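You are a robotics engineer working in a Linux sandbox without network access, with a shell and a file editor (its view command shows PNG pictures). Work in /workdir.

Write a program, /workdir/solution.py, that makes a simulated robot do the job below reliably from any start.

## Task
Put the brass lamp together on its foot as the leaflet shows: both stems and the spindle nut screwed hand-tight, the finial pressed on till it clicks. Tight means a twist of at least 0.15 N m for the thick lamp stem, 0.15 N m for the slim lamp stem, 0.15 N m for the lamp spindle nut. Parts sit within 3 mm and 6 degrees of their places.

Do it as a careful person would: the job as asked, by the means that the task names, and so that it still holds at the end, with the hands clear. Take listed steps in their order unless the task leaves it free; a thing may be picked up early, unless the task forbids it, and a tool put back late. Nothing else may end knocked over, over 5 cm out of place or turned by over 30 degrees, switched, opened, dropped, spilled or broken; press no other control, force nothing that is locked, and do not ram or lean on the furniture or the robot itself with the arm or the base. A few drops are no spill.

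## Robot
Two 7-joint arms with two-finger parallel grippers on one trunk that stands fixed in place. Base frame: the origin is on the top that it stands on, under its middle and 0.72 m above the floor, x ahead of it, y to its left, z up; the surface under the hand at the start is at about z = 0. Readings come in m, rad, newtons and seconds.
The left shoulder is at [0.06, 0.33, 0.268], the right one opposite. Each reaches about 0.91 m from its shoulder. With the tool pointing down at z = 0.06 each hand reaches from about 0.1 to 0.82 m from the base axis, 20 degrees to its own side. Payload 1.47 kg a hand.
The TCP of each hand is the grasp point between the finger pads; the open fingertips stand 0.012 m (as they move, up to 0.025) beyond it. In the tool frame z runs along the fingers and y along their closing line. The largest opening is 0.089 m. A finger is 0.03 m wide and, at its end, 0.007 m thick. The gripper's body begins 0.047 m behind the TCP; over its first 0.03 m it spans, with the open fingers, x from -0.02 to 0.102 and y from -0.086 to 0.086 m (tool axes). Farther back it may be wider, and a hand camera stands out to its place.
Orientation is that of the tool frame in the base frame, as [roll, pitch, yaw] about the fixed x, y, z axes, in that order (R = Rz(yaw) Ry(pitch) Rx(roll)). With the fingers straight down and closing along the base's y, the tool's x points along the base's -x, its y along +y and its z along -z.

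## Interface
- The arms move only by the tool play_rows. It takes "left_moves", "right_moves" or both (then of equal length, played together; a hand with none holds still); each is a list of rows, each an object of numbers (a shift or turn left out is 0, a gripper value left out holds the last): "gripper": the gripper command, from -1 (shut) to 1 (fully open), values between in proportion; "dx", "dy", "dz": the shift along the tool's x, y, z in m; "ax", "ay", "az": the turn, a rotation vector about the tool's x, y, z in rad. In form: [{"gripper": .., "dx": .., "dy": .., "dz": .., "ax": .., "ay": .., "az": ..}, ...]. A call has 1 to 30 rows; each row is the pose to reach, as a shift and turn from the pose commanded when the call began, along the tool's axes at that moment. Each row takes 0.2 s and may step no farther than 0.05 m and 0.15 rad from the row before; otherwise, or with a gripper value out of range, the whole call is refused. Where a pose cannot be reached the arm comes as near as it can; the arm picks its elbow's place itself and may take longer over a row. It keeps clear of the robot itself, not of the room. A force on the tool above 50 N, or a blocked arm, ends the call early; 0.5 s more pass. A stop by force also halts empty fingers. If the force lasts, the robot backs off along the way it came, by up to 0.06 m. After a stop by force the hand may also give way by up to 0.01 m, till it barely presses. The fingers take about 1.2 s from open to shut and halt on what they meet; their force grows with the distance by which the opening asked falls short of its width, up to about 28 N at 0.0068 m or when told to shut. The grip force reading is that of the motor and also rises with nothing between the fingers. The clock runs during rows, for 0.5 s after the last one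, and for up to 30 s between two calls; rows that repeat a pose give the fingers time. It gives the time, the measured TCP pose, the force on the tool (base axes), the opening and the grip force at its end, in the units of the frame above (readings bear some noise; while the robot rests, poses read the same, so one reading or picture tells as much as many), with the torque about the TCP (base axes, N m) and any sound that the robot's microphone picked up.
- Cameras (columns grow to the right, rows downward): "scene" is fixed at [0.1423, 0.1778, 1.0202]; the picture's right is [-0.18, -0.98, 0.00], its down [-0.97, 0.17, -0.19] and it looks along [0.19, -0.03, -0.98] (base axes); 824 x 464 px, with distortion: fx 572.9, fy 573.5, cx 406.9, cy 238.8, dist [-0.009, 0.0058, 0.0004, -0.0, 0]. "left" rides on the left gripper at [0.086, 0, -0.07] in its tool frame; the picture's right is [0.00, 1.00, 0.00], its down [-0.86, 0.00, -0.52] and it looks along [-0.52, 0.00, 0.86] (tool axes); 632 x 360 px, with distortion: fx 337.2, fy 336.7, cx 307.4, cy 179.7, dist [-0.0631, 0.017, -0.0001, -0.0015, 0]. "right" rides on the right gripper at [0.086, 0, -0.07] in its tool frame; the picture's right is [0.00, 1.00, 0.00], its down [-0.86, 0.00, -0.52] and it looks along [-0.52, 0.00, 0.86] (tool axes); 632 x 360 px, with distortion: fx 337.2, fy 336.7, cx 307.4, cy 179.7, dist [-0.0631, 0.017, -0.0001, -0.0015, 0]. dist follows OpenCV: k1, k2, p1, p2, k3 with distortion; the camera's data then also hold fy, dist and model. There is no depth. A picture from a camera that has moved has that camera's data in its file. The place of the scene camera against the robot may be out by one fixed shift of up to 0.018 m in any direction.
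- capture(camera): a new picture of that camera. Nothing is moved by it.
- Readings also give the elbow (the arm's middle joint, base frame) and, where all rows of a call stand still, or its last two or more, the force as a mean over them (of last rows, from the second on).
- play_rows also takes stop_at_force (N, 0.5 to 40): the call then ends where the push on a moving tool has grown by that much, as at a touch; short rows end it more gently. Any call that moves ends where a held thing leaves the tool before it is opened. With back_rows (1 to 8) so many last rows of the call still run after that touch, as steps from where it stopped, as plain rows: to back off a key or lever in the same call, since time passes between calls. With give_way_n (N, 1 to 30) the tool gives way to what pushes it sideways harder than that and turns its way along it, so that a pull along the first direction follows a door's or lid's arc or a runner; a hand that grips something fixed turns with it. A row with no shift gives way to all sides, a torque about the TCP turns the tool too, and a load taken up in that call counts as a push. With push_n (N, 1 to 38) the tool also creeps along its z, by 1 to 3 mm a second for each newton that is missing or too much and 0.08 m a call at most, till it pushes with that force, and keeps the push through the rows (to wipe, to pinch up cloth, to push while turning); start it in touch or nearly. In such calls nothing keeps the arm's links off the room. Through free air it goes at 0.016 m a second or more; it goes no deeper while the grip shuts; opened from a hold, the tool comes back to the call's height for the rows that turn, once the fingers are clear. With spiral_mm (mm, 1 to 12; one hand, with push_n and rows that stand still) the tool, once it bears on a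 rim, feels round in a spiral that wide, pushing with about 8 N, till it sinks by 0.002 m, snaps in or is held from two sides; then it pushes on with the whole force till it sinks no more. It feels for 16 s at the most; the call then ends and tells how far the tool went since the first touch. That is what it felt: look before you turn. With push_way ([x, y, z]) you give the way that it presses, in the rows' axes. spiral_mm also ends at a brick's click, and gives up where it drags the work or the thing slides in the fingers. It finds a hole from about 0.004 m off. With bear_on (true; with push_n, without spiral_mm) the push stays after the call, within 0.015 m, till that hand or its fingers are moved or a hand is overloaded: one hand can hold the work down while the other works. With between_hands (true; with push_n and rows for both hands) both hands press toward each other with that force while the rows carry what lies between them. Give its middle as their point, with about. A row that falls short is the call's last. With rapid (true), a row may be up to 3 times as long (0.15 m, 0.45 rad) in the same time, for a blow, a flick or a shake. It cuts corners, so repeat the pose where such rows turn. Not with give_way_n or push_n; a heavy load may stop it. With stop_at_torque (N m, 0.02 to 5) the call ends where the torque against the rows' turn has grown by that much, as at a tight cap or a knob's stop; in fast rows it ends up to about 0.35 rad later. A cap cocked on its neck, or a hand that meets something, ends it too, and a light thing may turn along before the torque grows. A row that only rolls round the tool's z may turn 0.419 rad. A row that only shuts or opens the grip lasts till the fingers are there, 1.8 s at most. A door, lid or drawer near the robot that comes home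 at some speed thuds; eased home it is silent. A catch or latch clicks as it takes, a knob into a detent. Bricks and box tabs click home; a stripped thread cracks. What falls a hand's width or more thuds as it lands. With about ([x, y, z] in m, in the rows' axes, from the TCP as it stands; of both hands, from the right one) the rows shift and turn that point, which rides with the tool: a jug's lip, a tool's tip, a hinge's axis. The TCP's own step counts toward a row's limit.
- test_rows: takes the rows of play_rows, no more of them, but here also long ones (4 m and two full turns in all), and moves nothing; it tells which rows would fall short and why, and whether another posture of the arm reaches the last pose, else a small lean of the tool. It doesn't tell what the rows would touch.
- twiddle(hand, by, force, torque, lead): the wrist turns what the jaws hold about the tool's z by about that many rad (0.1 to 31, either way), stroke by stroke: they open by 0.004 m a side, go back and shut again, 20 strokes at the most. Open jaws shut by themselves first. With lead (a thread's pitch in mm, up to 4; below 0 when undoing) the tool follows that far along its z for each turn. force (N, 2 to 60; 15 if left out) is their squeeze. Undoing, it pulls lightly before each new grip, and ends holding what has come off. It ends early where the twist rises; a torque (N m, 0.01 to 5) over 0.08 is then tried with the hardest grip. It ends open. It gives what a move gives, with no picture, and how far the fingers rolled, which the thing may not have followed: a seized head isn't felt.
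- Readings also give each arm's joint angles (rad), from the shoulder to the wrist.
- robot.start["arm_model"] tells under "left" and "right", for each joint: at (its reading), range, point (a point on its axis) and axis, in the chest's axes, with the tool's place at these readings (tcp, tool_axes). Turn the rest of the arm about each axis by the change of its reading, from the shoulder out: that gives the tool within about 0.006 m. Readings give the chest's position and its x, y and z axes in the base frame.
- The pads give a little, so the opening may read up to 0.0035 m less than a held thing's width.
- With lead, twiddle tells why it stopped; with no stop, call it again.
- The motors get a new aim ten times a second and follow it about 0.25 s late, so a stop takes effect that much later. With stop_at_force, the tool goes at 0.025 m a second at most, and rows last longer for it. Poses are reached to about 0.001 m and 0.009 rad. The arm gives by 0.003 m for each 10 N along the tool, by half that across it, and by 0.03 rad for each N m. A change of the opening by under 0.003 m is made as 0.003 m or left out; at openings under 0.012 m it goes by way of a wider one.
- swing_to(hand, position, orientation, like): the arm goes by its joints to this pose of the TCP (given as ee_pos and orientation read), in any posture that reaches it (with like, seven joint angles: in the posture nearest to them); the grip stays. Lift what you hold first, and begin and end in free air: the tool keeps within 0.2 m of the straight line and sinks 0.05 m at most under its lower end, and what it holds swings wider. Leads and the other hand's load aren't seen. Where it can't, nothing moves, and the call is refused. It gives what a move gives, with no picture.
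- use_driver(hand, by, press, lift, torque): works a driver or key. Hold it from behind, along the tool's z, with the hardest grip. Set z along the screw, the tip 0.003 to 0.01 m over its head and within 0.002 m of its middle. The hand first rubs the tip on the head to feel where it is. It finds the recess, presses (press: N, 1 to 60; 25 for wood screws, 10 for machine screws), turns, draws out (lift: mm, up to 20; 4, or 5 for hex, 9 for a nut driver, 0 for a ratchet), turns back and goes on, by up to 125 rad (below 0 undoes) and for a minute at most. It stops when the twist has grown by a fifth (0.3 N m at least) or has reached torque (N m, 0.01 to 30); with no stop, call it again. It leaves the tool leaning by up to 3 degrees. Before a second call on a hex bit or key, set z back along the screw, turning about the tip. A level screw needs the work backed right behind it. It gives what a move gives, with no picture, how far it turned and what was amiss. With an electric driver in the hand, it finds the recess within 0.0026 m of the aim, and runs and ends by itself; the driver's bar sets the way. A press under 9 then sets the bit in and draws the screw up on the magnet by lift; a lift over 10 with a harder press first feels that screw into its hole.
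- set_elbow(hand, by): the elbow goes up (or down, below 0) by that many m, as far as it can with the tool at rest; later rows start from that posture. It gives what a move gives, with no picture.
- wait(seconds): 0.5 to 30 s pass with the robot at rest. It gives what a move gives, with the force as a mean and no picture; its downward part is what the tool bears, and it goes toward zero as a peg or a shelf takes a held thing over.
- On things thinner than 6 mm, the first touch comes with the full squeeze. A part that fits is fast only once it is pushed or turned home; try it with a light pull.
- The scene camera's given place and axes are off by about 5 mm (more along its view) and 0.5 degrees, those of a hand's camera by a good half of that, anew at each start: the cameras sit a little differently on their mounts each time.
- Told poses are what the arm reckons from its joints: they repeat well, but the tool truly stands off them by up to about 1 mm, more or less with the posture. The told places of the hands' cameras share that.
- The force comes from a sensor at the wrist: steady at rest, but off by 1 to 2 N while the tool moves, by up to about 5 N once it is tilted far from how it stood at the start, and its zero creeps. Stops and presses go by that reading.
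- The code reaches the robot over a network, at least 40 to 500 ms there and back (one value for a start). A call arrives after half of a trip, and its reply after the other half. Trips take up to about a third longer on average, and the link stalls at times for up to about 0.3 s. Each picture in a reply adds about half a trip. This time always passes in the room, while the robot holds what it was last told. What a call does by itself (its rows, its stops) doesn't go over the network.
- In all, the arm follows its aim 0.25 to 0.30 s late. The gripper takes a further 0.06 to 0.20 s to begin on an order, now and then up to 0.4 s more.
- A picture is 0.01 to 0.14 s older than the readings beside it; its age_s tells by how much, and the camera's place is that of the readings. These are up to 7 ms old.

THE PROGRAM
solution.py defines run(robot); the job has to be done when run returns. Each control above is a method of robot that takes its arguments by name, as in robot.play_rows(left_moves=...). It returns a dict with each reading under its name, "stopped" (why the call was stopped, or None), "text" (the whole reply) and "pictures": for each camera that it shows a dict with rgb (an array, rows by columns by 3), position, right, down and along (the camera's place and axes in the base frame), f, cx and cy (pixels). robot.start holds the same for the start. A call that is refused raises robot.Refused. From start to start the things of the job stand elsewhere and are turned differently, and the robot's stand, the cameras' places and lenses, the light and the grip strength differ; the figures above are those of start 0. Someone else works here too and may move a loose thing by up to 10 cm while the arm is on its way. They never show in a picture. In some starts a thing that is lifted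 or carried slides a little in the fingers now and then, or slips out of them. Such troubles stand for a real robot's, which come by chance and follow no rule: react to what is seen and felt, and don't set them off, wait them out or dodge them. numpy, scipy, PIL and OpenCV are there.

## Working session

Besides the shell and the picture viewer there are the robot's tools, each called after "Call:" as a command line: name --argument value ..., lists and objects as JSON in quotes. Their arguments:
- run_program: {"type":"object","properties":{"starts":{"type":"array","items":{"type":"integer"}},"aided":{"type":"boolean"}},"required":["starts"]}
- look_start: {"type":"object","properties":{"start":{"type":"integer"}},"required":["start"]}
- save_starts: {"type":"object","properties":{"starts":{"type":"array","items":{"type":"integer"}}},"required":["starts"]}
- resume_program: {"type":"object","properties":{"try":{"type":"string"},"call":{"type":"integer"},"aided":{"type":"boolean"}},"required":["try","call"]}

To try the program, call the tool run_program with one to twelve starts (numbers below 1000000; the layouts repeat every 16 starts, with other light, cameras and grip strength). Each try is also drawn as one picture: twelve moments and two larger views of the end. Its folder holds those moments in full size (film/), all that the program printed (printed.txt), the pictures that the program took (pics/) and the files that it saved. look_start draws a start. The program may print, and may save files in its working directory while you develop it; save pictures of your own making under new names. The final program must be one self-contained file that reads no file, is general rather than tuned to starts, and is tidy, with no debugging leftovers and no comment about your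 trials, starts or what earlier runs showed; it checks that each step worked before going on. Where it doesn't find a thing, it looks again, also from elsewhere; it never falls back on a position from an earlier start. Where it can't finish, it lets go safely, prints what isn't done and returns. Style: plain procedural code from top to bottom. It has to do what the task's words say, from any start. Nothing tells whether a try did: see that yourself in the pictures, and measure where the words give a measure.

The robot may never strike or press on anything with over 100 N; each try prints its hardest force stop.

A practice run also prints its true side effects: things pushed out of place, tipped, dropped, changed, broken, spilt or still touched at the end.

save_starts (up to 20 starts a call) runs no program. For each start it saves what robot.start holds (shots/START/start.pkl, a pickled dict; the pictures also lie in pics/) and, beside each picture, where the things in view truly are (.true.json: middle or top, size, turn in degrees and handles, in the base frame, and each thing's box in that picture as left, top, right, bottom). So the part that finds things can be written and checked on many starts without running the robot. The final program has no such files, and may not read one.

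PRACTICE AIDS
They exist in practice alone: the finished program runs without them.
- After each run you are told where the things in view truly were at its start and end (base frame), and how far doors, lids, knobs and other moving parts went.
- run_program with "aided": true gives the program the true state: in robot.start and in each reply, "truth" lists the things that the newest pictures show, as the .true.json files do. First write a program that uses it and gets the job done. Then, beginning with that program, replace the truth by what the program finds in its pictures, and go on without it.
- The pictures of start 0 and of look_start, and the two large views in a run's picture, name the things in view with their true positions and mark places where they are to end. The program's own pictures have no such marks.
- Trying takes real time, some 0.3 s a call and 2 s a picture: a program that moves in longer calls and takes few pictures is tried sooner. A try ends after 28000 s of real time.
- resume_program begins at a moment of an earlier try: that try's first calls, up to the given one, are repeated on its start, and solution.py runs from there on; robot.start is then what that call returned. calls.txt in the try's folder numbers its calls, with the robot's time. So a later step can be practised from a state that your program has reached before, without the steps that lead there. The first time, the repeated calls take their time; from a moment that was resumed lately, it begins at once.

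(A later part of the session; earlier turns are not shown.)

```bash
cd /workdir; cat src/h_task.py
```

```text
# ---------------------------------------------------------------- handling the parts

def holding():
    return -0.0055 < reading('gripper_width') - S['grip']['width'] < 0.004


def let_go(back):
    set_grip(S['grip']['opening'])
    S['held'] = None
    shift(-back * tool()[1][:, 2])


def forget(name):
    S['held'] = None
    S['parts'].pop(name, None)


def held_as_seen(view):
    """The held part, fitted to a view of it: it may have slid or tipped between the pads."""
    p, R = tool()
    part = in_room(S['held'], p, R)
    views = [without(view, other_parts())]
    ways = np.array([[*R[:, 0], 0, 0, 0], [*R[:, 2], 0, 0, 0], [0, 0, 0, *R[:, 1]]])
    seen = fit(part, views, ways, [0.003, 0.0007, 0.0007])
    slid = np.linalg.norm(seen['p'] - part['p']) > 0.0015 or seen['R'][:, 2] @ part['R'][:, 2] < 0.999
    return in_tool(seen, p, R) if likeness(seen, views) > 0.4 and slid else S['held']


def push_into_open(part):
    """Pushes a part that can't well be gripped where it lies to a place with more room. True if the hand got at it."""
    push = plan_push(part)
    if not push:
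        return False
    set_grip(0)
    if not go(push['posture']):
        return False
    start = tool()
    if move(*push['pose'], 0.005, stop_at_force=4):
        shift(push['stroke'], 0.004, stop_at_force=6)
        move(*push['pose'], 0.008, stop_at_force=10)
    move(*start, 0.008, stop_at_force=10)
    return True


def take(name, shunned):
    """Picks a part up and gives the grip that holds it; None if that failed. Grips that failed are added to shunned."""
    part = look_for(name)
    grip = S['grip'] = plan_grip(part, shunned)
    if (not grip or grip['merit'] < 0) and push_into_open(part) or not grip:
        return forget(name)
    set_grip(grip['opening'])
    if not go(grip['posture']):
        return shunned.append(grip['pose'][1])
    views = [without(picture(), other_parts(name))]
    seen = fit(part, views, FLAT)
    if likeness(seen, views) < 0.35 or np.abs(seen['p'] - part['p']).max() > 0.01:
        return forget(name)

    start = tool()
    held = in_tool(part, *grip['pose'])
    R = seen['R'] @ held['R'].T
    p = seen['p'] - R @ held['p']
    if move(p - 0.045 * R[:, 2], R, stop_at_force=8) and move(p - 0.006 * R[:, 2], R, 0.005, stop_at_force=5):
        # The dish's hub is low, so the fingertips go down till they touch the floor of the dish.
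        move(p + 0.003 * R[:, 2] * (name == 'dish'), R, 0.001, stop_at_force=3)
    if np.linalg.norm(tool()[0] - p) < 0.003:
        set_grip(grip['width'] - 0.004)
        set_grip(grip['width'] - 0.008)
        if holding():
            S['held'] = in_tool(seen, *tool())
            S['held']['p'][1] = held['p'][1]
            del S['parts'][name]
            if shift(0.04 * UP, 0.006, stop_at_force=15) and holding():
                return grip
    shunned.append(R)
    set_grip(grip['opening'])
    forget(name)
    move(*start)
    return None


def set_down(shunned):
    """Stands or lays the held part on a free spot of the board; or else puts it back, and shuns the grip."""
    name, grip = S['held']['name'], S['grip']
    if holding():
        S['held'] = held_as_seen(picture())
        aim = 'lay' if grip['aim'] == 'lay' else 'stand'
        spots = free_spots(S['held'], aim, grip['opening'], reading('joint angles'))
        if aim == 'lay' and name not in FLAT_PARTS:
            spots.sort(key=lambda spot: -min(prospect(S['held'], spot), 4.5))
        S['laid'] += [name] * (aim == 'lay')
        for spot in spots + [grip]:
            if holding() and go(spot['posture']) and holding():
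                p, R = spot['pose']
                move(p + 0.008 * UP, R, 0.005, stop_at_force=4)
                shunned += [R] * (spot is grip)
                break
    if holding():
        height = placed(held_balls(S['held']), *(value[None] for value in tool()))[0, :, 2].min()
        shift(-(height + 0.003) * UP, 0.001, stop_at_force=3)
    if not holding():
        return forget(name)
    part = in_room(S['held'], *tool())
    S['parts'][name] = stood(part, BOARD_TOP) if part['R'][2, 2] > 0.9 or name in FLAT_PARTS else part
    return let_go(0.05)


def grip_merit(name, stage):
    """How well a part can be gripped where it lies, once this many parts are on the lamp."""
    parts, shape = S['parts'], SHAPE['lamp']
    S['parts'] = {key: part for key, part in parts.items() if key not in ORDER[:stage]}
    SHAPE['lamp'] = make_shape(['foot'] + ORDER[:stage])
    grip = plan_grip(parts[name], [])
    S['parts'], SHAPE['lamp'] = parts, shape
    return grip['merit'] if grip else -9


def at_risk(part):
    """True if a part may get out of the hand's reach: by rolling up to the arm's base, or as the lamp grows beside it."""
    name, centre = part['name'], middle(part)
    if abs(part['R'][2, 2]) < 0.7 and over_board(centre) > -0.003 and robot_gaps(centre) < 0.07:
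        return grip_merit(name, 0) > 2
    if np.linalg.norm((centre - S['parts']['lamp']['p'])[:2]) > 0.22:
        return False
    later = grip_merit(name, ORDER.index(name))
    return later < 2 and grip_merit(name, 0) > later + 1


def secure_parts():
    """Moves the parts that are at risk, those nearest to the arm's base first."""
    for name in sorted(ORDER, key=lambda name: robot_gaps(look_for(name)['p'])):
        shunned = []
        for _ in range(3):
            if not at_risk(look_for(name)):
                break
            if take(name, shunned):
                set_down(shunned)


# ---------------------------------------------------------------- building the lamp

def height_over_seat():
    return in_room(S['held'], *tool())['p'][2] - S['parts']['lamp']['p'][2] - SHAPE['lamp']['shoulder']


def come_beside_lamp():
    """Brings the held part upright beside the lamp's top, where the camera sees both."""
    lamp, held, shape = S['parts']['lamp'], S['held'], SHAPE['lamp']
    yaw, side = np.reshape(np.meshgrid(np.arange(0, 360, 15), [-0.1, 0.1]), (2, -1))
    R = about('z', yaw) @ held['R'].T
    home = lamp['p'] + shape['shoulder'] * UP - R @ held['p']
    beside = home + (shape['height'] - shape['shoulder'] + 0.025) * UP + side[:, None] * R[:, :, 1]
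    postures, good = reachable(home, R, other_parts(), beside - home)
    room = np.min([*clearance(beside, R, np.vstack([hand_balls(WIDEST), held_balls(held)]), other_parts()),
                   *clearance(home, R, hand_balls(WIDEST), other_parts('lamp'))], 0)
    cost = 0.2 * effort(postures) + 2 * np.maximum(np.abs(postures[:, 6]) - 1, 0) - 100 * np.minimum(room, 0.03)
    for k in [k for k in np.argsort(cost) if good[k] and room[k] > 0.005][:3]:
        if holding() and go(postures[k]):
            return holding()
    return False


def sight_lamp():
    """Measures the held part and the lamp in one view. True if both are upright and where they were thought to be."""
    view = picture()
    S['held'] = held_as_seen(view)
    views = [without(view, [in_room(S['held'], *tool())] + other_parts('lamp'))]
    lamp = fit(S['parts']['lamp'], views, FLAT[:2])
    if likeness(lamp, views) > 0.4:
        S['parts']['lamp'] = lamp
        return S['held']['R'][2, 2] < -0.998
    find_lamp(overview(SPREADS[0]))
    return False


def is_fast(rest, height):
    """Lifts the held part in small steps up to this height over its seat. True if it holds fast on the way."""
    for _ in range(30):
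        force = reading('contact_force') - rest
        if force[2] < -4 or height_over_seat() > height or not holding():
            break
        shift(force * GIVE * (1, 1, force[2] > 0) + 0.002 * UP)
    return force[2] < -4 and holding()


def seat():
    """Feels the held part onto the lamp's stud, and starts its thread if it has one. True if it is there."""
    name, shape, R = S['held']['name'], SHAPE['lamp'], tool()[1]
    home = S['parts']['lamp']['p'] + shape['shoulder'] * UP - R @ S['held']['p']
    stud = shape['stud'] - shape['shoulder']
    low = TRAVEL_MM[name] / 1000 + 0.001 if name in SCREWED else 0.0045
    if not move(home + (stud + 0.025) * UP, R, stop_at_force=15):
        return False
    rest = reading('contact_force')
    for offset in 0.0025 * np.array([(0, 0, 0), (0, 0, 0), (1, 0, 0), (-1, 0, 0), (0, 1, 0), (0, -1, 0)]):
        touched = (not move(home + offset + (stud + 0.005) * UP, R, 0.005, stop_at_force=4)
                   or not move(home + offset - 0.008 * UP, R, 0.001, stop_at_force=3))
        if touched and holding() and low < height_over_seat() < stud + 0.005:
            play([{}], push_n=8, spiral_mm=4)
        if touched and holding() and name in SCREWED:
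            play([{'az': 0.15 * k} for k in range(1, 7)], push_n=6)
            low = 0
        down = touched and name not in SCREWED and height_over_seat() < low
        if down or is_fast(rest, stud + 0.005):
            ease(rest)
            return holding()
        if not holding():
            return False
    shift(0.02 * UP, stop_at_force=6)
    return False


def tighten():
    """Turns the part on in small steps till the wrist feels it hand-tight."""
    rest, twist = reading('wrist_torque')[2], 0
    set_grip(0)
    for step in range(25):
        play([{'az': 0.025}])
        twist = max(twist, reading('wrist_torque')[2] - rest)
        if twist > np.interp(step, [6, 20], [0.26, 0.18]):
            return True
        if step > 5 and twist < 0.07:
            break
    set_grip(S['grip']['opening'])
    return False


def screw_on():
    """Runs the started part down its thread. True if it got tight, and not before it was home."""
    rolled = 0
    for _ in range(10):
        ask('twiddle', hand=S['hand'], by=31, force=15, torque=0.05, lead=PITCH_MM)
        rolled += float(told('fingers rolled') or 0)
        stiff = 'rose' in told('stopped')
        if height_over_seat() < 0:
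            shift(-height_over_seat() * UP)
        if stiff and tighten():
            return rolled / (2 * np.pi) * PITCH_MM > TRAVEL_MM[S['held']['name']] - 2
    return False


def press_on():
    """Presses the finial home by its cone, on which the fingers can't slide down. True if it clicked."""
    for _ in range(3):
        if S['clicked']:
            break
        set_grip(S['grip']['opening'])
        shift((0.022 - height_over_seat()) * UP, 0.008)
        rest = reading('contact_force')
        set_grip(0)
        # Each step also gives way sideways, or the bending arm would tip the lamp.
        for _ in range(40):
            force = reading('contact_force') - rest
            if S['clicked'] or force[2] > 46 or height_over_seat() < 0.008:
                break
            shift(force * GIVE * (1, 1, 0) - 0.001 * UP)
        ease(rest)
    return S['clicked']


def put_on(name):
    """Takes a part, standing it up first if need be, and puts it on the lamp for good."""
    shunned = []
    for _ in range(16):
        grip = take(name, shunned)
        S['clicked'] = False
        if grip and grip['aim'] != 'lamp':
            set_down(shunned)
        elif grip and come_beside_lamp() and sight_lamp() and seat():
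            break
        elif grip:
            set_down(shunned)
            forget(name)
    else:
        raise RuntimeError(f'the {name} could not be put on')
    home = screw_on() if name in SCREWED else press_on() if name == 'finial' else True
    SHAPE['lamp'], before = make_shape(['foot'] + ORDER[:ORDER.index(name) + 1]), SHAPE['lamp']
    let_go(SHAPE['lamp']['height'] - before['shoulder'] + 0.02)
    if not home:
        raise RuntimeError(f'the {name} would not go home')
    S['loose'].remove(name)


def check_lamp():
    views = []
    for _ in range(3):
        views += filter(None, [look_at(middle(S['parts']['lamp']), 0.33, views)])
        lamp = fit(S['parts']['lamp'], views[-1:], FLAT[:2])
        if likeness(lamp, views[-1:]) > 0.4:
            return
    raise RuntimeError('the lamp does not look as in the leaflet')


# ---------------------------------------------------------------- the job

def withdraw():
    if S['held']:
        set_down([])
    if S['board'] and not go(rest_posture(S['hand'], 0.15)):
        shift(0.1 * UP, stop_at_force=8)


def run(robot):
    S.update(robot=robot, reply=robot.start, model=robot.start['arm_model'], chest=np.array(robot.start['chest position']),
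             mount=np.zeros(6), board=None, parts={}, loose=list(ORDER), held=None, grip=None, laid=[], clicked=False)
    SHAPE['lamp'] = make_shape(['foot'])
    try:
        S['board'] = first_sight()
        S['hand'], idle = ('left', 'right') if S['board']['p'][1] > 0 else ('right', 'left')
        swing(idle, rest_posture(idle, 0.07))
        survey(measure_camera())
        secure_parts()
        for name in ORDER:
            put_on(name)
        check_lamp()
        print('The lamp is together.')
    except (RuntimeError, robot.Refused) as trouble:
        print(f"Not done: {trouble}. Parts not yet on the lamp for good: {', '.join(S['loose']) or 'none'}.")
    withdraw()
```

```bash
cd /workdir; cat src/g_plan.py src/f_find.py
```

```text
# ---------------------------------------------------------------- choosing grips and spots

def grip_measures(name, lengthwise=False):
    length = SHAPE[name]['height']
    return np.array([length, length + 0.016, length / 2, length / 2, 0] if lengthwise else np.divide(GRIP_MM[name], 1000))


def in_tool(part, p, R):
    return dict(part, p=(part['p'] - p) @ R, R=R.T @ part['R'])


def in_room(held, p, R):
    return dict(held, p=p + R @ held['p'], R=R @ held['R'])


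def top_grips(part):
    """Tool poses that take a part from above, along its axis."""
    width, _, _, _, tips = grip_measures(part['name'])
    R = part['R'] @ about('z', np.arange(0, 360, 36 if part['name'] == 'bowl' else 10)) @ DOWN
    p = np.tile(part['p'] + part['R'][:, 2] * (tips + fingertip(width)), (len(R), 1))
    if part['name'] == 'bowl':
        # The pads bear on the rim between the spouts, set off toward the side where there is more room between them.
        p += 0.009 * R[:, :, 0] * np.tile([[1], [-1]], (5, 1))
    return p, R


def slanted_grips(part, aim, lengthwise):
    """Tool poses that take a part at any slant, as deep as the floor lets them, and how far the pads cover it."""
    width, opening, low, high, _ = grip_measures(part['name'], lengthwise)
    axis = part['R'][:, 2]
    pitches = [90] if lengthwise else np.arange(0, 73, 8) if aim == 'stand' else np.arange(30, 151, 10)
    spin, pitch, flip, aside = np.reshape(np.meshgrid(np.arange(0, 360, 5), pitches, [0, 180],
                                                      np.linspace(-0.009, 0.009, 5)), (4, -1))
    R = part['R'] @ about('z', spin) @ about('y', pitch) @ about('z', flip + 90 * lengthwise) @ DOWN
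    useful = (R[:, 2, 2] < -0.4) & (np.abs(R[:, 2, 1]) < 0.65)
    R, aside = R[useful], aside[useful]
    rise = UP - R[:, 2, 1:2] * R[:, :, 1]
    rise /= rise[:, 2:]
    p = part['p'] + axis * (low + high) / 2 + R @ [0, 0, 0.011 - fingertip(width)]
    p += aside[:, None] * np.cross(rise, R[:, :, 1])
    tips = hand_balls(width, opening)
    tips = tips[tips[:, 3] == 0]
    for _ in range(4):
        if aim == 'stand':
            p += axis * np.maximum(0.0022 - ((placed(tips, p, R) - part['p']) @ axis).min(1), 0)[:, None]
        points = placed(tips, p, R)
        height = points[..., 2] - BOARD_TOP * (over_board(points) > -0.003)
        p += rise * np.maximum(0.001 - height.min(1), 0)[:, None]
    x, _, z = np.moveaxis((part['p'] + np.outer(np.linspace(low, high, 7), axis) - p[:, None]) @ R, -1, 0)
    cover = np.minimum(0.015 - np.abs(x), fingertip(width) - z) + 0.002 * (lengthwise and part['name'] != 'finial')
    return p, R, np.clip(cover, 0, 0.006).mean(1)


def rank_grips(part, lengthwise, p, R, merit, shunned):
    """Of these grips the ones that the hand has room for and the arm can reach, the best first, with their postures."""
    width, opening = grip_measures(part['name'], lengthwise)[:2]
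    others = other_parts(part['name'])
    balls = hand_balls(width, opening)
    top = part['p'] + part['R'][:, 2] * SHAPE[part['name']]['height']
    back = -R[:, :, 2] * np.maximum(0.06, 0.05 + np.sum((p - top) * R[:, :, 2], 1))[:, None]
    hard, soft = np.min([clearance(p + way, R, balls, others) for way in (0, back / 3, back, 0.04 * UP)], 0)
    body = balls[balls[:, 3] > 0.02]
    over_part = (distance(part, placed(body, p, R)) - body[:, 3]).min(1)
    merit = merit + 150 * np.minimum(soft, 0.012) + 400 * np.minimum(soft - 0.003, 0)
    for bad in shunned:
        merit = merit - 3 * (np.einsum('nij,ij->n', R, bad) > 2.85)
    kept = np.flatnonzero((hard > 0) & (soft > -0.015) & (over_part > 0))
    if not len(kept):
        return []
    postures, good = reachable(p[kept], R[kept], others, back[kept])
    good &= reachable(p[kept] + 0.04 * UP, R[kept], others)[1]
    merit = merit[kept] - 0.05 * effort(postures) - 0.1 * np.abs(postures[:, 4])
    return [{'pose': (p[kept[k]], R[kept[k]]), 'posture': postures[k], 'merit': merit[k], 'width': width,
             'opening': opening} for k in np.argsort(-merit) if good[k]]


def free_spots(held, aim, opening, near):
    """A few tool poses that set a held part down on the board where the next grip is easy, and postures above them."""
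    name, board = held['name'], S['board']
    others = other_parts(name)
    x, y = np.reshape(np.meshgrid(np.arange(-0.2, 0.21, 0.025), np.arange(-0.2, 0.21, 0.025)), (2, -1))
    spots = board['p'] + np.column_stack([x, y, np.full(len(x), BOARD_TOP)]) @ board['R'].T
    spread = SHAPE[name]['size' if aim == 'lay' else 'radius']
    column = spots[:, None] + np.outer([0.01, 0.05, 0.17], UP)
    room = np.min([distance(part, column).min(1) for part in others] + [over_board(spots) + 0.01], 0) - spread
    outward = np.linalg.norm((spots - shoulder(S['hand']))[:, :2], axis=1)
    usable = np.flatnonzero((room > 0.025) & (outward > 0.28) & (outward < 0.6))
    if not len(usable):
        return []
    spot, yaw = np.reshape(np.meshgrid(usable, np.arange(0, 360, 20)), (2, -1))
    # A long part is laid level; a flat one that can't be set down flat is let go aslant, and settles by itself.
    axis = held['R'][:, 2] * (-np.sign(held['R'][2, 2]) if name in FLAT_PARTS else 1)
    tilt = 0 if aim == 'stand' else max(np.arccos(-axis[2]) - 0.5, 0) if name in FLAT_PARTS else np.pi / 2
    above = np.cross(axis, np.cross(axis, [1e-6, 0, 1]))
    above /= np.linalg.norm(above)
    R = about('z', yaw) @ turn([0, tilt, 0]) @ np.array([-above, np.cross(above, axis), axis])
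    p = spots[spot] - R @ middle(held) * (1, 1, 0) - UP * (held_balls(held)[:, :3] @ R[0, 2]).min()
    back = -0.05 * R[:, :, 2]
    hard, soft = np.min([clearance(p + way, R, hand_balls(opening), others) for way in (0, back, 0.04 * UP)], 0)
    good = (hard > -0.001) & (soft > 0.008)
    if aim == 'lay' and name not in FLAT_PARTS:
        after, centre = about('z', yaw) @ about('y', 24) @ about('z', 180) @ DOWN, spots[spot] + 0.025 * UP
        good &= clearance(centre, after, hand_balls(grip_measures(name)[1]), others)[1] > 0.012
        good &= reachable(centre, after, others, -0.06 * after[:, :, 2])[1]
    kept = np.flatnonzero(good)
    if not len(kept):
        return []
    postures, good = reachable(p[kept], R[kept], others, np.tile(0.04 * UP, (len(kept), 1)))
    good &= solve_arm(S['hand'], (p + back)[kept], R[kept], postures)[1]
    merit = (40 * np.minimum(soft[kept], 0.04) + 25 * np.minimum(room[spot[kept]], 0.06)
             + 20 * np.minimum(arm_clearance(postures, others), 0.06) - 0.3 * np.abs(postures - near).max(1))
    return [{'pose': (p[kept[k]], R[kept[k]]), 'posture': postures[k]} for k in np.argsort(-merit) if good[k]][:30:6]


def slanted_plans(part, aim, lengthwise, drawback, shunned):
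    """Grips at a slant with which a part can be stood or laid down; one that leaves few spots for it loses merit."""
    p, R, cover = slanted_grips(part, aim, lengthwise)
    firm = cover > 0.001
    merit = 700 * np.minimum(cover, 0.004) + 100 * cover - 1.5 * np.abs(R[:, 2, 1]) - 0.5 * (R[:, 2, 2] + 1) - drawback
    plans, tried = [], []
    for grip in rank_grips(part, lengthwise, p[firm], R[firm], merit[firm], shunned) if firm.any() else []:
        held = in_tool(part, *grip['pose'])
        if any(plan['merit'] >= grip['merit'] for plan in plans):
            break
        if all(held['R'][:, 2] @ axis < 0.999 for axis in tried):
            tried.append(held['R'][:, 2])
            spots = len(free_spots(held, aim, grip['opening'], grip['posture']))
            plans += [dict(grip, aim=aim, merit=grip['merit'] - 0.4 * (5 - spots))] * (spots > 0)
    return plans


def plan_grip(part, shunned):
    """The grip to take a part with, and its aim: to go on the lamp, to stand the part up, or only to lay it elsewhere."""
    name = part['name']
    plans = []
    if upright(part) or name in ('dish', 'bowl'):
        plans = [dict(grip, aim='lamp' if upright(part) else 'stand')
                 for grip in rank_grips(part, False, *top_grips(part), 4, shunned)[:1]]
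    for aim, lengthwise, drawback in (('stand', False, 0), ('lay', False, 1), ('lay', True, 1.5)):
        if name in ('dish', 'bowl') or any(plan['merit'] > 3.5 for plan in plans) or aim == 'lay' and upright(part):
            break
        if grip_measures(name, lengthwise)[1] <= WIDEST:
            plans += slanted_plans(part, aim, lengthwise, drawback * (1 + S['laid'].count(name)), shunned)
    return max(plans, key=lambda plan: plan['merit'], default=None)


def prospect(held, spot):
    """The merit of the best grip to stand a part up once it lies at this spot."""
    return max([plan['merit'] for plan in slanted_plans(in_room(held, *spot['pose']), 'stand', False, 0, [])], default=-9)


def crowding(places, parts):
    """By how much the hand lacks room at these places on the floor."""
    above = (places * (1, 1, 0) + 0.06 * UP)[None]
    rooms = [robot_gaps(above) - 0.14, 0.5 * (above[..., 0] - 0.16), room_gaps(above, parts) - 0.08]
    return -np.minimum(rooms, 0).sum(0)[0]


def plan_push(part):
    """A stroke of the shut fingers that pushes a part out into the open: its start, its way and a posture above it."""
    others, balls = other_parts(part['name']), hand_balls(0)
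    centre, skin = middle(part), held_balls(part)[:, :3]
    ways = about('z', np.arange(0, 360, 15))[:, :, 0]
    swept = (skin + np.linspace(0, 0.07, 8)[:, None, None] * ways[:, None, None]).reshape(len(ways), -1, 3)
    gaps = np.minimum.reduce([floor_gaps(swept), robot_gaps(swept) + 0.017, room_gaps(swept, others)])
    gain = crowding(centre[None], others) - crowding(centre + 0.07 * ways, others)
    gain *= gaps.min(1) > min(gaps[0, :len(skin)].min(), 0) - 0.003

    yaw, lean, spin, aside, behind = np.reshape(np.meshgrid(
        np.arange(0, 360, 20), [10, 25, 40, 55], np.arange(0, 360, 45), [0, -0.012, 0.012], [0.022, 0.037]), (5, -1))
    R = about('z', yaw) @ about('y', lean) @ about('z', spin) @ DOWN
    for way in [ways[k] for k in np.argsort(-gain) if gain[k] > 0.008]:
        tips = (centre * (1, 1, 0) + np.outer(((skin - centre) @ way).min() - behind, way)
                + np.outer(aside, np.cross(UP, way)))
        p = tips - R[:, :, 2] * fingertip(0)
        p[:, 2] += skin[:, 2].min() + 0.004 - placed(balls[balls[:, 3] == 0], p, R)[..., 2].min(1)
        stroke = np.outer(behind + 0.055, way)
        hard, soft = np.min([clearance(p + step, R, balls, others) for step in (0.05 * UP, 0, stroke / 2, stroke)], 0)
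        off = [(distance(part, placed(balls, p + step, R)) - balls[:, 3]).min(1)
               for step in (0.02 * UP, 0, 0.35 * stroke, 0.5 * stroke, 0.65 * stroke)]
        kept = np.flatnonzero((hard > 0) & (soft > 0.003) & (np.min(off[:2], 0) > 0.003) & (np.min(off[2:], 0) < -0.002))
        if len(kept):
            postures, good = reachable(p[kept], R[kept], others, np.tile(0.05 * UP, (len(kept), 1)))
            good &= reachable((p + stroke)[kept], R[kept], others, np.tile(0.05 * UP, (len(kept), 1)))[1]
            merit = 150 * np.minimum(soft, 0.02) - 60 * np.abs(aside) - 30 * behind - lean / 40
            for k in [k for k in np.argsort(0.1 * effort(postures) - merit[kept]) if good[k]][:1]:
                return {'pose': (p[kept[k]], R[kept[k]]), 'stroke': stroke[kept[k]], 'posture': postures[k]}
    return None


# ---------------------------------------------------------------- finding the parts

def overview(spread):
    """Views from above of the board and what is about it."""
    board = S['board']
    views = []
    for corner, heading in (((1, 1), 200), ((1, -1), 160), ((-1, -1), 110), ((-1, 1), 250)):
        offset = spread * np.array([*corner, 0]) * (0.7, 1, 0) - (0.02, 0, 0)
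        views.append(look_at(board['p'] + board['R'] @ offset, 0.42, heading=heading))
    return [view for view in views if view]


def first_sight():
    """The board, roughly. If the first picture doesn't show it, the arms make way and all cameras look."""
    board = find_board([study(S['robot'].start['pictures']['scene'])])
    for hand, camera in itertools.product(('left', 'right'), ('scene', 'left', 'right')):
        if not board:
            swing(hand, rest_posture(hand, 0.15))
            board = find_board([study(S['robot'].capture(camera=camera)['pictures'][camera])])
    if not board:
        raise RuntimeError('the board was not found')
    return board


def large_parts(views):
    """The foot, the dish and the bowl, judged view by view, as the views of an unmeasured camera disagree."""
    patches = [[stood(part, BOARD_TOP) for _, part in fits] for fits in scan(['lamp', 'dish', 'bowl'], views)[:4]]
    return choose([[(np.mean([likeness(fit(part, [view], FLAT[:2]), [view]) for view in views]), part)
                    for part in parts] for parts in patches], 0.35)


def measure_camera():
    """Finds the board and the foot, and measures the camera's error on the foot. Gives the views of the board."""
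    for spread in SPREADS:
        S['mount'] = np.zeros(6)
        views = overview(spread)
        S['board'] = find_board(views) or S['board']
        found = large_parts(views)
        if 'lamp' not in found:
            continue
        foot = S['parts']['lamp'] = found['lamp']
        outward = np.degrees(np.arctan2(*(foot['p'] - shoulder(S['hand']))[1::-1]))
        postures, good = solve_arm(S['hand'], foot['p'] + np.outer([0.125, 0.19, 0.125, 0.19], UP),
                                   about('z', outward + np.array([315, 225, 135, 45])) @ DOWN)
        close = [picture() for posture in postures[good] if go(posture)]
        calibrate(views + close, [part for part in found.values() if over_board(part['p']) > 0.02])
        if likeness(fit(foot, views + close, FLAT[:2]), close) > 0.5:
            S['board'] = find_board(views) or S['board']
            return views
    raise RuntimeError('the foot was not found')


def find_lamp(views):
    """Measures where the lamp stands, from elsewhere if these views don't tell. Gives the views with it blanked out."""
    for views in itertools.chain([views], map(overview, SPREADS[1:])):
        lamp = locate(S['parts']['lamp'], views)
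        if not upright(lamp) or likeness(lamp, views) < 0.5:
            lamp = choose(scan(['lamp'], views), 0.5).get('lamp')
        if lamp and upright(lamp):
            S['parts']['lamp'] = lamp
            return [without(view, [lamp]) for view in views]
    raise RuntimeError('the lamp was not seen standing')


def survey(views):
    """Finds the lamp and the loose parts in these views. A small part in a new place is looked at from near by."""
    views = find_lamp(views)
    known = {name: part for name, part in S['parts'].items() if name == 'lamp' or likeness(part, views) > 0.55}
    names = [name for name in S['loose'] if name not in known]
    patches = sorted(scan(names, [without(view, known.values()) for view in views]), key=lambda fits: -fits[0][0])
    S['parts'] = {**known, **{k: fits[0][1] for k, fits in enumerate(patches)}}
    checked = []
    for fits in patches:
        score, part = fits[0]
        if len(choose(checked, 0.55)) == len(names):
            break
        if score < 0.6 or part['name'] not in ('dish', 'bowl', 'collar'):
            close = []
            for _ in range(2):
                close += filter(None, [look_at(middle(part), 0.19, close)])
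            others = [*known.values(), *choose(checked, 0.55).values()]
            fits = identify(names, [without(view, others) for view in views + close], middle(part))
        checked.append(fits)
    S['parts'] = {**known, **choose(checked, 0.4)}


def look_for(name):
    """The part as last seen; if it isn't known, the board and its surroundings are searched for it."""
    for spread in SPREADS:
        if name not in S['parts']:
            survey(overview(spread))
    if name not in S['parts']:
        raise RuntimeError(f'the {name} was not found')
    return S['parts'][name]
```

```bash
cd /workdir; cat src/a_head.py src/b_shapes.py src/d_arm.py src/e_move.py
```

```text
"""Puts the brass lamp together on its foot, in the order of the leaflet.

The hand nearer to the blue board does the work, and its camera finds the parts by their outlines. A part that
lies on its side, or that the hand can't take from above, is first stood on a free spot of the board.

A part is a dict with its name, the middle of its underside (p) and its axes (R, with z toward its top).
A pose of the tool is a pair p, R. Lengths are in m unless a name says mm.
"""
import itertools

import cv2
import numpy as np
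from scipy.sparse.csgraph import dijkstra
from scipy.spatial.transform import Rotation

ORDER = ['dish', 'thick stem', 'bead', 'collar', 'slim stem', 'bowl', 'nut', 'finial']
SCREWED = ['thick stem', 'slim stem', 'nut']
FLAT_PARTS = ['bead', 'collar']

# Outlines of the turned parts, as (height, radius) from the underside up.
OUTLINE_MM = {
    'foot': [(0, 56), (5.7, 56), (9.5, 42), (17.5, 35.5), (28, 18), (30, 15), (34, 15), (34, 3.8), (49, 3.8)],
    'dish': [(0, 25), (5, 41), (13, 49.7), (14, 49.7)],
    'thick stem': [(0, 13.1), (4.7, 13.1), (8, 10.5), (13.7, 10.5), (20.8, 15.8), (32.5, 15.8), (46.6, 10.5),
                   (52, 10.5), (53.2, 13.1), (57.3, 13.1), (57.3, 3.6), (96, 3.6)],
    'bead': [(0, 12.3), (2, 16.3), (6.3, 19.8), (13.7, 19.8), (18, 16.3), (20, 12.3)],
    'collar': [(0, 25.8), (10, 25.8)],
    'slim stem': [(0, 12.6), (3.7, 12.6), (7.7, 9), (34, 9), (38.5, 12.6), (42.2, 12.6), (42.2, 3.5), (57, 3.5)],
    'bowl': [(0, 18), (6, 32), (17, 40.1), (18, 40.1)],
    'nut': [(0, 12.1), (27, 12.1), (27.6, 8.2), (31, 8.2), (31, 3.9), (40, 3.9)],
    'finial': [(0, 11.4), (3.8, 11.4), (6.8, 12.6), (18.7, 12.6), (36, 2.2), (44, 0.8)],
}
SPOUT_GROWTH, SPOUT_ANGLE = 0.18, 0.125
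# The height on each part at which the next one sits.
SHOULDER_MM = {'foot': 34, 'dish': 6, 'thick stem': 57.3, 'bead': 20, 'collar': 10, 'slim stem': 42.2, 'bowl': 6,
               'nut': 31, 'finial': 44}
# Where a part is gripped: its width there, the opening to come with, the heights between which the pads bear,
# and the height of the fingertips in a grip from above.
GRIP_MM = {
    'dish': (27, 33, 3, 6, 3),
    'thick stem': (31.6, 46, 21, 32.5, 26.5),
    'bead': (38.5, 52, 6.3, 13.7, 3),
    'collar': (51, 64, 2, 9, 2),
    'slim stem': (25.2, 39, 38.5, 42.2, 2),
    'bowl': (80, 89, 16, 18, 5),
    'nut': (24.2, 38, 9, 23, 9),
    'finial': (26, 40, 8, 18.7, 3),
}
# How far over their seats these parts rest before they are turned or pressed home.
TRAVEL_MM = {'thick stem': 5.5, 'slim stem': 4.5, 'nut': 6.6, 'finial': 1.5}
PITCH_MM = 1.25
BOARD_TOP = 0.009
# How far behind the board the leaflet stands.
LEAFLET = 0.053
# How far from the board's middle the camera aims, in one round of views after another.
SPREADS = (0.1, 0.18, 0.04, 0.27)
WIDEST = 0.089
# How far the arm gives for each newton, sideways and upward.
GIVE = np.array([0.00013, 0.00013, 0.0004])
UP = np.array([0.0, 0.0, 1.0])
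DOWN = np.diag([-1.0, 1.0, -1.0])
CELL, RIM = 0.0005, 0.06

# The robot, its last reply, the hand at work and what is known of the scene.
S = {}


# ---------------------------------------------------------------- shapes

def turn(vector):
    return Rotation.from_rotvec(vector).as_matrix()


def about(axis, degrees):
    return turn(np.multiply.outer(np.radians(degrees), np.eye(3)['xyz'.index(axis)]))


def make_shape(names):
    """Measures of a stack of turned parts, and the signed distance to it on a grid of height and radius."""
    bases = np.cumsum([0] + [SHOULDER_MM[name] for name in names])
    outlines = [np.add(OUTLINE_MM[name], (base, 0)) / 1000 for name, base in zip(names, bases)]
    height, radius = np.vstack(outlines).max(0)
    grid = np.stack(np.meshgrid(np.arange(-RIM, height + RIM, CELL), np.arange(0, radius + RIM, CELL)), -1)
    fields = []
    for outline in outlines:
        corners = np.vstack([outline[0] * (1, 0), outline, outline[-1] * (1, 0)])
        field = np.full(grid.shape[:2], np.inf)
        for a, b in zip(corners, corners[1:]):
            share = np.clip((grid - a) @ (b - a) / ((b - a) @ (b - a)), 0, 1)
            field = np.minimum(field, np.linalg.norm(grid - a - share[..., None] * (b - a), axis=-1))
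        fields.append(np.where(grid[..., 1] < np.interp(grid[..., 0], *outline.T, left=0, right=0), -field, field))
    return {'field': np.float32(np.min(fields, 0)), 'height': height, 'radius': radius, 'shoulder': bases[-1] / 1000,
            'outline': np.vstack([outline[outline[:, 1] > 0.004] for outline in outlines[:-1]] + outlines[-1:]),
            'stud': max([outline[-1, 0] for outline in outlines if outline[-1, 1] < 0.004], default=0),
            'waist': outlines[0][outlines[0][:, 1] == radius, 0].mean(), 'size': np.hypot(height / 2, 1.2 * radius)}


SHAPE = {name: make_shape([name]) for name in ORDER}


def middle(part):
    return part['p'] + part['R'][:, 2] * SHAPE[part['name']]['height'] / 2


def distance(part, points):
    """Signed distance from a part to points (rows by columns by 3)."""
    x, y, z = np.moveaxis(((points - part['p']) @ part['R']).astype(np.float32), -1, 0)
    radius = np.sqrt(x * x + y * y)
    if part['name'] == 'bowl':
        off_spout = (np.arctan2(y, x) + np.pi / 5) % (2 * np.pi / 5) - np.pi / 5
        radius = radius / (1 + SPOUT_GROWTH * np.exp(-(off_spout / SPOUT_ANGLE) ** 2))
    shape = SHAPE[part['name']]
    near = cv2.remap(shape['field'], (z + RIM) / CELL, radius / CELL, cv2.INTER_LINEAR, borderMode=cv2.BORDER_REPLICATE)
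    half = float(shape['height']) / 2
    return np.maximum(near, np.maximum(radius - float(shape['radius']), np.abs(z - half) - half))


def ray_gaps(part, eye, rays):
    """By how much each ray from the eye misses a part (below 0 where it hits)."""
    if not len(rays):
        return np.zeros(0)
    size = SHAPE[part['name']]['size']
    depth = rays @ (middle(part) - eye)
    for span, count in ((size, 41), (size / 20, 13)):
        depths = depth[:, None] + np.linspace(-span, span, count)
        gaps = distance(part, eye + depths[..., None] * rays[:, None])
        depth = depths[np.arange(len(rays)), gaps.argmin(1)]
    return gaps.min(1)


def upright(part):
    return part['R'][2, 2] > 0.9999


def fingertip(width):
    """How far the fingertips stand beyond the TCP at this opening."""
    return np.sqrt(0.055 ** 2 - (width / 2 - 0.008) ** 2) - 0.0299


# ---------------------------------------------------------------- the arms and the room they have

def arm_frames(hand, postures):
    """Joint points, joint axes and tool poses for postures (n by 7)."""
    model = S['model'][hand]
    R, p = np.tile(np.eye(3), (len(postures), 1, 1)), np.tile(S['chest'], (len(postures), 1))
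    points, axes = [], []
    for point, axis, angle in zip(np.array(model['point']), np.array(model['axis']), (postures - model['at']).T):
        points.append(R @ point + p)
        axes.append(R @ axis)
        R = R @ turn(np.outer(angle, axis))
        p = points[-1] - R @ point
    return np.stack(points, 1), np.stack(axes, 1), R @ model['tcp'] + p, R @ np.transpose(model['tool_axes'])


def shoulder(hand):
    return S['chest'] + S['model'][hand]['point'][0]


def solve_arm(hand, p, R, seed=None):
    """Postures with the elbow up for tool poses, and which of them truly reach theirs, well inside the joints' ranges."""
    low, high = np.array(S['model'][hand]['range']).T + np.outer([1, -1], [0.3, 0.3, 0.3, 0.07, 0.4, 0.5, 0.13])
    if seed is None:
        way = p - 0.25 * R[:, :, 2] - shoulder(hand)
        postures = np.tile([0, 0.2, 0, 1.9, 0, 1.3, 0], (len(p), 1))
        postures[:, 0] = S['model'][hand]['axis'][0][2] * np.arctan2(way[:, 1], way[:, 0])
        _, axes, _, now = arm_frames(hand, postures)
        across = np.einsum('nij,ni->nj', now, R[:, :, 1])
        postures[:, 6] = np.arctan2(-across[:, 0], across[:, 1]) * np.sum(axes[:, 6] * now[:, :, 2], 1)
    else:
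        postures = seed * [1, 1, 0, 1, 1, 1, 1]
    for _ in range(40 if seed is None else 20):
        points, axes, tcp, now = arm_frames(hand, postures)
        miss = np.hstack([p - tcp, 0.3 * Rotation.from_matrix(R @ now.transpose(0, 2, 1)).as_rotvec()])
        slopes = np.concatenate([np.cross(axes, tcp[:, None] - points), 0.3 * axes], 2)
        slopes[:, 2] = 0
        step = (slopes @ np.linalg.solve(slopes.transpose(0, 2, 1) @ slopes + 2e-4 * np.eye(6), miss[..., None]))[..., 0]
        postures += step / np.maximum(1, np.abs(step).max(1, keepdims=True) / 0.3)
        postures[:, 6] = (postures[:, 6] + np.pi) % (2 * np.pi) - np.pi
        postures[:, :6] = np.clip(postures[:, :6], low[:6], high[:6])
    return postures, (np.linalg.norm(miss, axis=1) < 0.0005) & (np.abs(postures[:, 6]) < high[6])


def rest_posture(hand, height):
    """A posture with the hand ahead of its shoulder and this much above it."""
    side = np.sign(shoulder(hand)[1])
    p = shoulder(hand) + (0.27, -0.08 * side, height)
    return solve_arm(hand, p[None], (about('z', 180 - 20 * side) @ DOWN)[None])[0][0]


def hand_balls(*widths):
    """Balls (x, y, z, radius) in the tool's frame that cover the gripper, its camera and its fingers at these openings."""
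    balls = [(0, -0.03, -0.072, 0.025), (0, 0, -0.072, 0.025), (0, 0.03, -0.072, 0.025), (0, -0.012, -0.11, 0.043),
             (0, 0.012, -0.11, 0.043), (0, 0, -0.16, 0.055), (0, 0, -0.2, 0.06), (0, 0, -0.25, 0.07),
             (0.084, -0.01, -0.078, 0.028), (0.084, 0.01, -0.078, 0.028), (0.065, 0, -0.12, 0.035)]
    for width, side in itertools.product(widths, (-1, 1)):
        finger = [(x, y, back, 0) for x in np.linspace(-0.015, 0.015, 5)
                  for y, back in ((0, 0), (0.007, 0), (0, 0.01), (0.013, 0.01), (0, 0.023), (0.013, 0.023))]
        finger += [(0, 0.012, 0.042, 0.017), (0, 0.025, 0.062, 0.018)]
        balls += [(x, side * (width / 2 + y), fingertip(width) - back, radius) for x, y, back, radius in finger]
    return np.array(balls)


def held_balls(held):
    """Points on a part, given in the tool's frame, as balls."""
    rings = [(radius * np.cos(angle), radius * np.sin(angle), height)
             for height, radius in OUTLINE_MM[held['name']] + [(0, 0), (0, 12)]
             for angle in np.linspace(0, 2 * np.pi, int(radius / 2) + 1)]
    return np.column_stack([held['p'] + np.array(rings) / 1000 @ held['R'].T, np.zeros(len(rings))])


def floor_gaps(points):
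    """How far the points are from the table and the board."""
    return np.minimum(points[..., 2], np.maximum(points[..., 2] - BOARD_TOP, -over_board(points)))


def robot_gaps(points):
    """How far the points are from the room that the robot keeps round the arm's column and its camera mast."""
    off_column = np.linalg.norm((points - shoulder(S['hand']))[..., :2], axis=-1)
    around_shoulder = np.linalg.norm(points - shoulder(S['hand']), axis=-1) - 0.13
    return np.minimum.reduce([off_column - 0.08, around_shoulder, np.linalg.norm(points[..., :2], axis=-1) - 0.08])


def room_gaps(points, parts):
    """How far the points are from the parts, and from the room left to the leaflet and the tea things round the board."""
    x, y, z = np.moveaxis((points - S['board']['p']) @ S['board']['R'], -1, 0)
    far, left, right = S['board']['half'][0] - x, S['board']['half'][1] - y, S['board']['half'][1] + y
    zones = [(0.81 * (far + LEAFLET) + 0.59 * z, z - 0.28),
             (left + 0.03, z - 0.085, far - 0.3), (left + 0.075, z - 0.175, far - 0.38),
             (right + 0.045, z - 0.025, far - 0.32), (right + 0.035, z - 0.105, far - 0.09),
             (right + 0.14, z - 0.2, far - 0.11)]
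    return np.minimum.reduce([np.maximum.reduce(zone) for zone in zones] + [distance(part, points) for part in parts])


def placed(balls, p, R):
    return p[:, None] + balls[:, :3] @ R.transpose(0, 2, 1)


def clearance(p, R, balls, parts, slack=0):
    """For tool poses, the least gap from the balls to the floor and the robot (plus slack), and that to all else."""
    batches = (placed(balls, p[k:k + 300], R[k:k + 300]) for k in range(0, len(p), 300))
    return np.hstack([[(np.minimum(floor_gaps(points), robot_gaps(points) + slack) - balls[:, 3]).min(1),
                       (room_gaps(points, parts) - balls[:, 3]).min(1)] for points in batches])


def arm_clearance(postures, parts):
    """The least gap from the wrist and the forearm to the things in the room."""
    joints = arm_frames(S['hand'], postures)[0]
    points = joints[:, 4:5] + np.array([0, 0.25, 0.5, 0.75])[:, None] * (joints[:, 3:4] - joints[:, 4:5])
    return (np.minimum(floor_gaps(points), room_gaps(points, parts)) - [0.065, 0.085, 0.1, 0.1]).min(1)


def other_parts(name=None):
    return [part for part in S['parts'].values() if part['name'] != name]


# ---------------------------------------------------------------- moving

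def ask(control, **arguments):
    S['reply'] = getattr(S['robot'], control)(**arguments)
    S['clicked'] |= 'snap' in told('heard') or 'click' in told('heard')
    return S['reply']


def told(name):
    """What the last reply says under this name."""
    return S['reply']['text'].partition(name + ':')[2].partition('\n')[0]


def reading(name):
    return np.array(S['reply'][f"{S['hand']}_{name}"])


def tool():
    return reading('ee_pos'), Rotation.from_euler('xyz', reading('orientation')).as_matrix()


def play(rows, **options):
    """Plays rows; true if they ran to their end."""
    reply = ask('play_rows', **{S['hand'] + '_moves': rows}, **options)
    return not reply['stopped'] and 'out of reach' not in reply['text']


def rows_to(p, R, step):
    here, axes = tool()
    way = np.concatenate([(p - here) @ axes, Rotation.from_matrix(axes.T @ R).as_rotvec()])
    count = int(np.clip(max(np.linalg.norm(way[:3]) / step, np.linalg.norm(way[3:]) / 0.06) + 0.99, 1, 30))
    return [dict(zip(('dx', 'dy', 'dz', 'ax', 'ay', 'az'), (way * (k + 1) / count).tolist())) for k in range(count)]


def move(p, R, step=0.015, **options):
    return play(rows_to(p, R, step), **options)


def shift(way, step=0.015, **options):
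    p, R = tool()
    return move(p + way, R, step, **options)


def set_grip(width):
    play([{'gripper': float(np.clip(2 * width / WIDEST - 1, -1, 1))}])


def ease(rest):
    """Gives way till the tool bears about what it did at rest."""
    for _ in range(4):
        force = reading('contact_force') - rest
        if np.linalg.norm(force) > 1.5:
            shift(force * GIVE, 0.003)


def swing(hand, posture):
    """Swings an arm to a posture. Gives 'there', 'stopped' or 'refused'."""
    _, _, p, R = arm_frames(hand, posture[None])
    try:
        reply = ask('swing_to', hand=hand, position=p[0].tolist(), like=posture.tolist(),
                    orientation=Rotation.from_matrix(R[0]).as_euler('xyz').tolist())
    except S['robot'].Refused:
        return 'refused'
    return 'stopped' if reply['stopped'] else 'there'


def risk(start, end, first, last):
    """What a swing costs for passing close to things; without end if the arm or its load may touch one.

    The first leg of a way may begin close by a thing, and the last one end so.
    """
    balls = hand_balls(reading('gripper_width'))
    if S['held']:
        balls = np.vstack([balls, held_balls(S['held'])])
    postures = np.linspace(start, end, 40)
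    _, _, p, R = arm_frames(S['hand'], postures)
    along = np.cumsum(np.linalg.norm(np.diff(p, axis=0, prepend=p[:1]), axis=1))

    def lack(gaps, wanted, slope):
        eased = [gaps[0] + slope * along] * first + [gaps[-1] + slope * (along[-1] - along)] * last
        return max(np.max(np.min([np.full(40, wanted), *eased], 0) - 0.002 - gaps), 0)

    gaps = np.min([*clearance(p, R, balls, other_parts(), 0.012), arm_clearance(postures, other_parts())], 0)
    if lack(gaps, min(0.06 * along[-1], 0.009), 0):
        return np.inf
    return 2000 * lack(gaps, 0.02, 0.1) + sum(400 * lack((distance(part, placed(balls, p, R)) - balls[:, 3]).min(1), 0.04, 0.1)
                                              for part in other_parts() if part['name'] == 'lamp')


def go(goal):
    """Swings the arm to a posture by the best clear way, with stops higher up if need be. True if it got there."""
    hand = S['hand']
    ends = np.array([reading('joint angles'), goal])
    _, _, p, R = arm_frames(hand, ends)
    clear = np.vstack([p + rise * UP - back * R[:, :, 2]
                       for rise, back in ((0.05, 0), (0.11, 0), (0.18, 0), (0.27, 0), (0.03, 0.06), (0.13, 0.08))])
    raised = solve_arm(hand, clear, np.tile(R, (6, 1, 1)), np.tile(ends, (6, 1)))[0]
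    high = [[turned, -0.35, 0, 1.9, 0, 1.35, ends[:, 6].mean()] for turned in np.linspace(*ends[:, 0], 3)]
    stops = np.vstack([ends, raised, high])
    costs = 1.5 + np.abs(stops[:, None] - stops).max(2)
    here, checked, refusals = 0, [], 0
    while here != 1:
        onward = dijkstra(costs.T.copy(), indices=1, return_predecessors=True)[1]
        if onward[here] < 0 or refusals > 5:
            return False
        start = here
        while (start, onward[start]) in checked:
            start = onward[start]
        if start != 1:
            end = onward[start]
            costs[start, end] += risk(stops[start], stops[end], int(start == 0), int(end == 1))
            checked.append((start, end))
            continue
        outcome = swing(hand, stops[onward[here]])
        if outcome == 'stopped':
            return False
        if outcome == 'refused':
            costs[here, onward[here]] = np.inf
            refusals += 1
        else:
            here = onward[here]
    return True


def reachable(p, R, parts, back=None):
    """Postures for tool poses (or for those poses shifted by back), and which of them the arm can safely take."""
    postures, good = solve_arm(S['hand'], p, R)
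    # The arm can't get past the camera mast, so it keeps ahead of its shoulder.
    good &= (arm_clearance(postures, parts) > 0) & (np.abs(postures[:, 0]) < 1.6)
    if back is not None:
        near = postures
        postures, also = solve_arm(S['hand'], p + back, R, near)
        good &= also & (np.abs(postures - near).max(1) < 0.7)
    return postures, good


def effort(postures):
    return np.abs(postures - reading('joint angles')).max(1)


def picture():
    ask('wait', seconds=0.5)
    return study(S['robot'].capture(camera=S['hand'])['pictures'][S['hand']], tool(), reading('gripper_width'))


def look_at(target, reach, earlier=(), heading=None):
    """A view of the target from about this far, from another side than the earlier views; None if there is none."""
    yaw, lean, far = np.reshape(np.meshgrid(np.arange(0, 360, 20), [0, 15, 30, 45, 60], [1, 1.2, 1.5]), (3, -1))
    R = about('z', yaw) @ about('y', lean) @ DOWN
    sight = R @ [-0.517, 0, 0.856]
    eye = target - reach * far[:, None] * sight
    p = eye - R @ [0.086, 0, -0.07]
    postures, good = reachable(p, R, other_parts())
    good &= np.min(clearance(p, R, hand_balls(WIDEST), other_parts()), 0) > 0.02
    cost = 0.2 * effort(postures) + 4 * far + np.abs(lean - 20) / 60
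    line = np.linspace(target - 0.08 * sight, eye, 12, axis=1)
    cost += 5 * (np.minimum(robot_gaps(line) + 0.02, room_gaps(line, other_parts())).min(1) < 0.02)
    for view in earlier:
        cost += 20 * np.maximum(sight @ view['along'] - 0.85, 0)
        good &= sight @ view['along'] < 0.96
    if heading is not None:
        cost += 2 - 2 * np.cos(np.radians(yaw - heading))
    for k in [k for k in np.argsort(cost) if good[k]][:6]:
        if go(postures[k]):
            if S['held']:
                return without(picture(), [in_room(S['held'], *tool())])
            if reading('gripper_width') < WIDEST - 0.004:
                set_grip(WIDEST)
            return picture()
    return None
```

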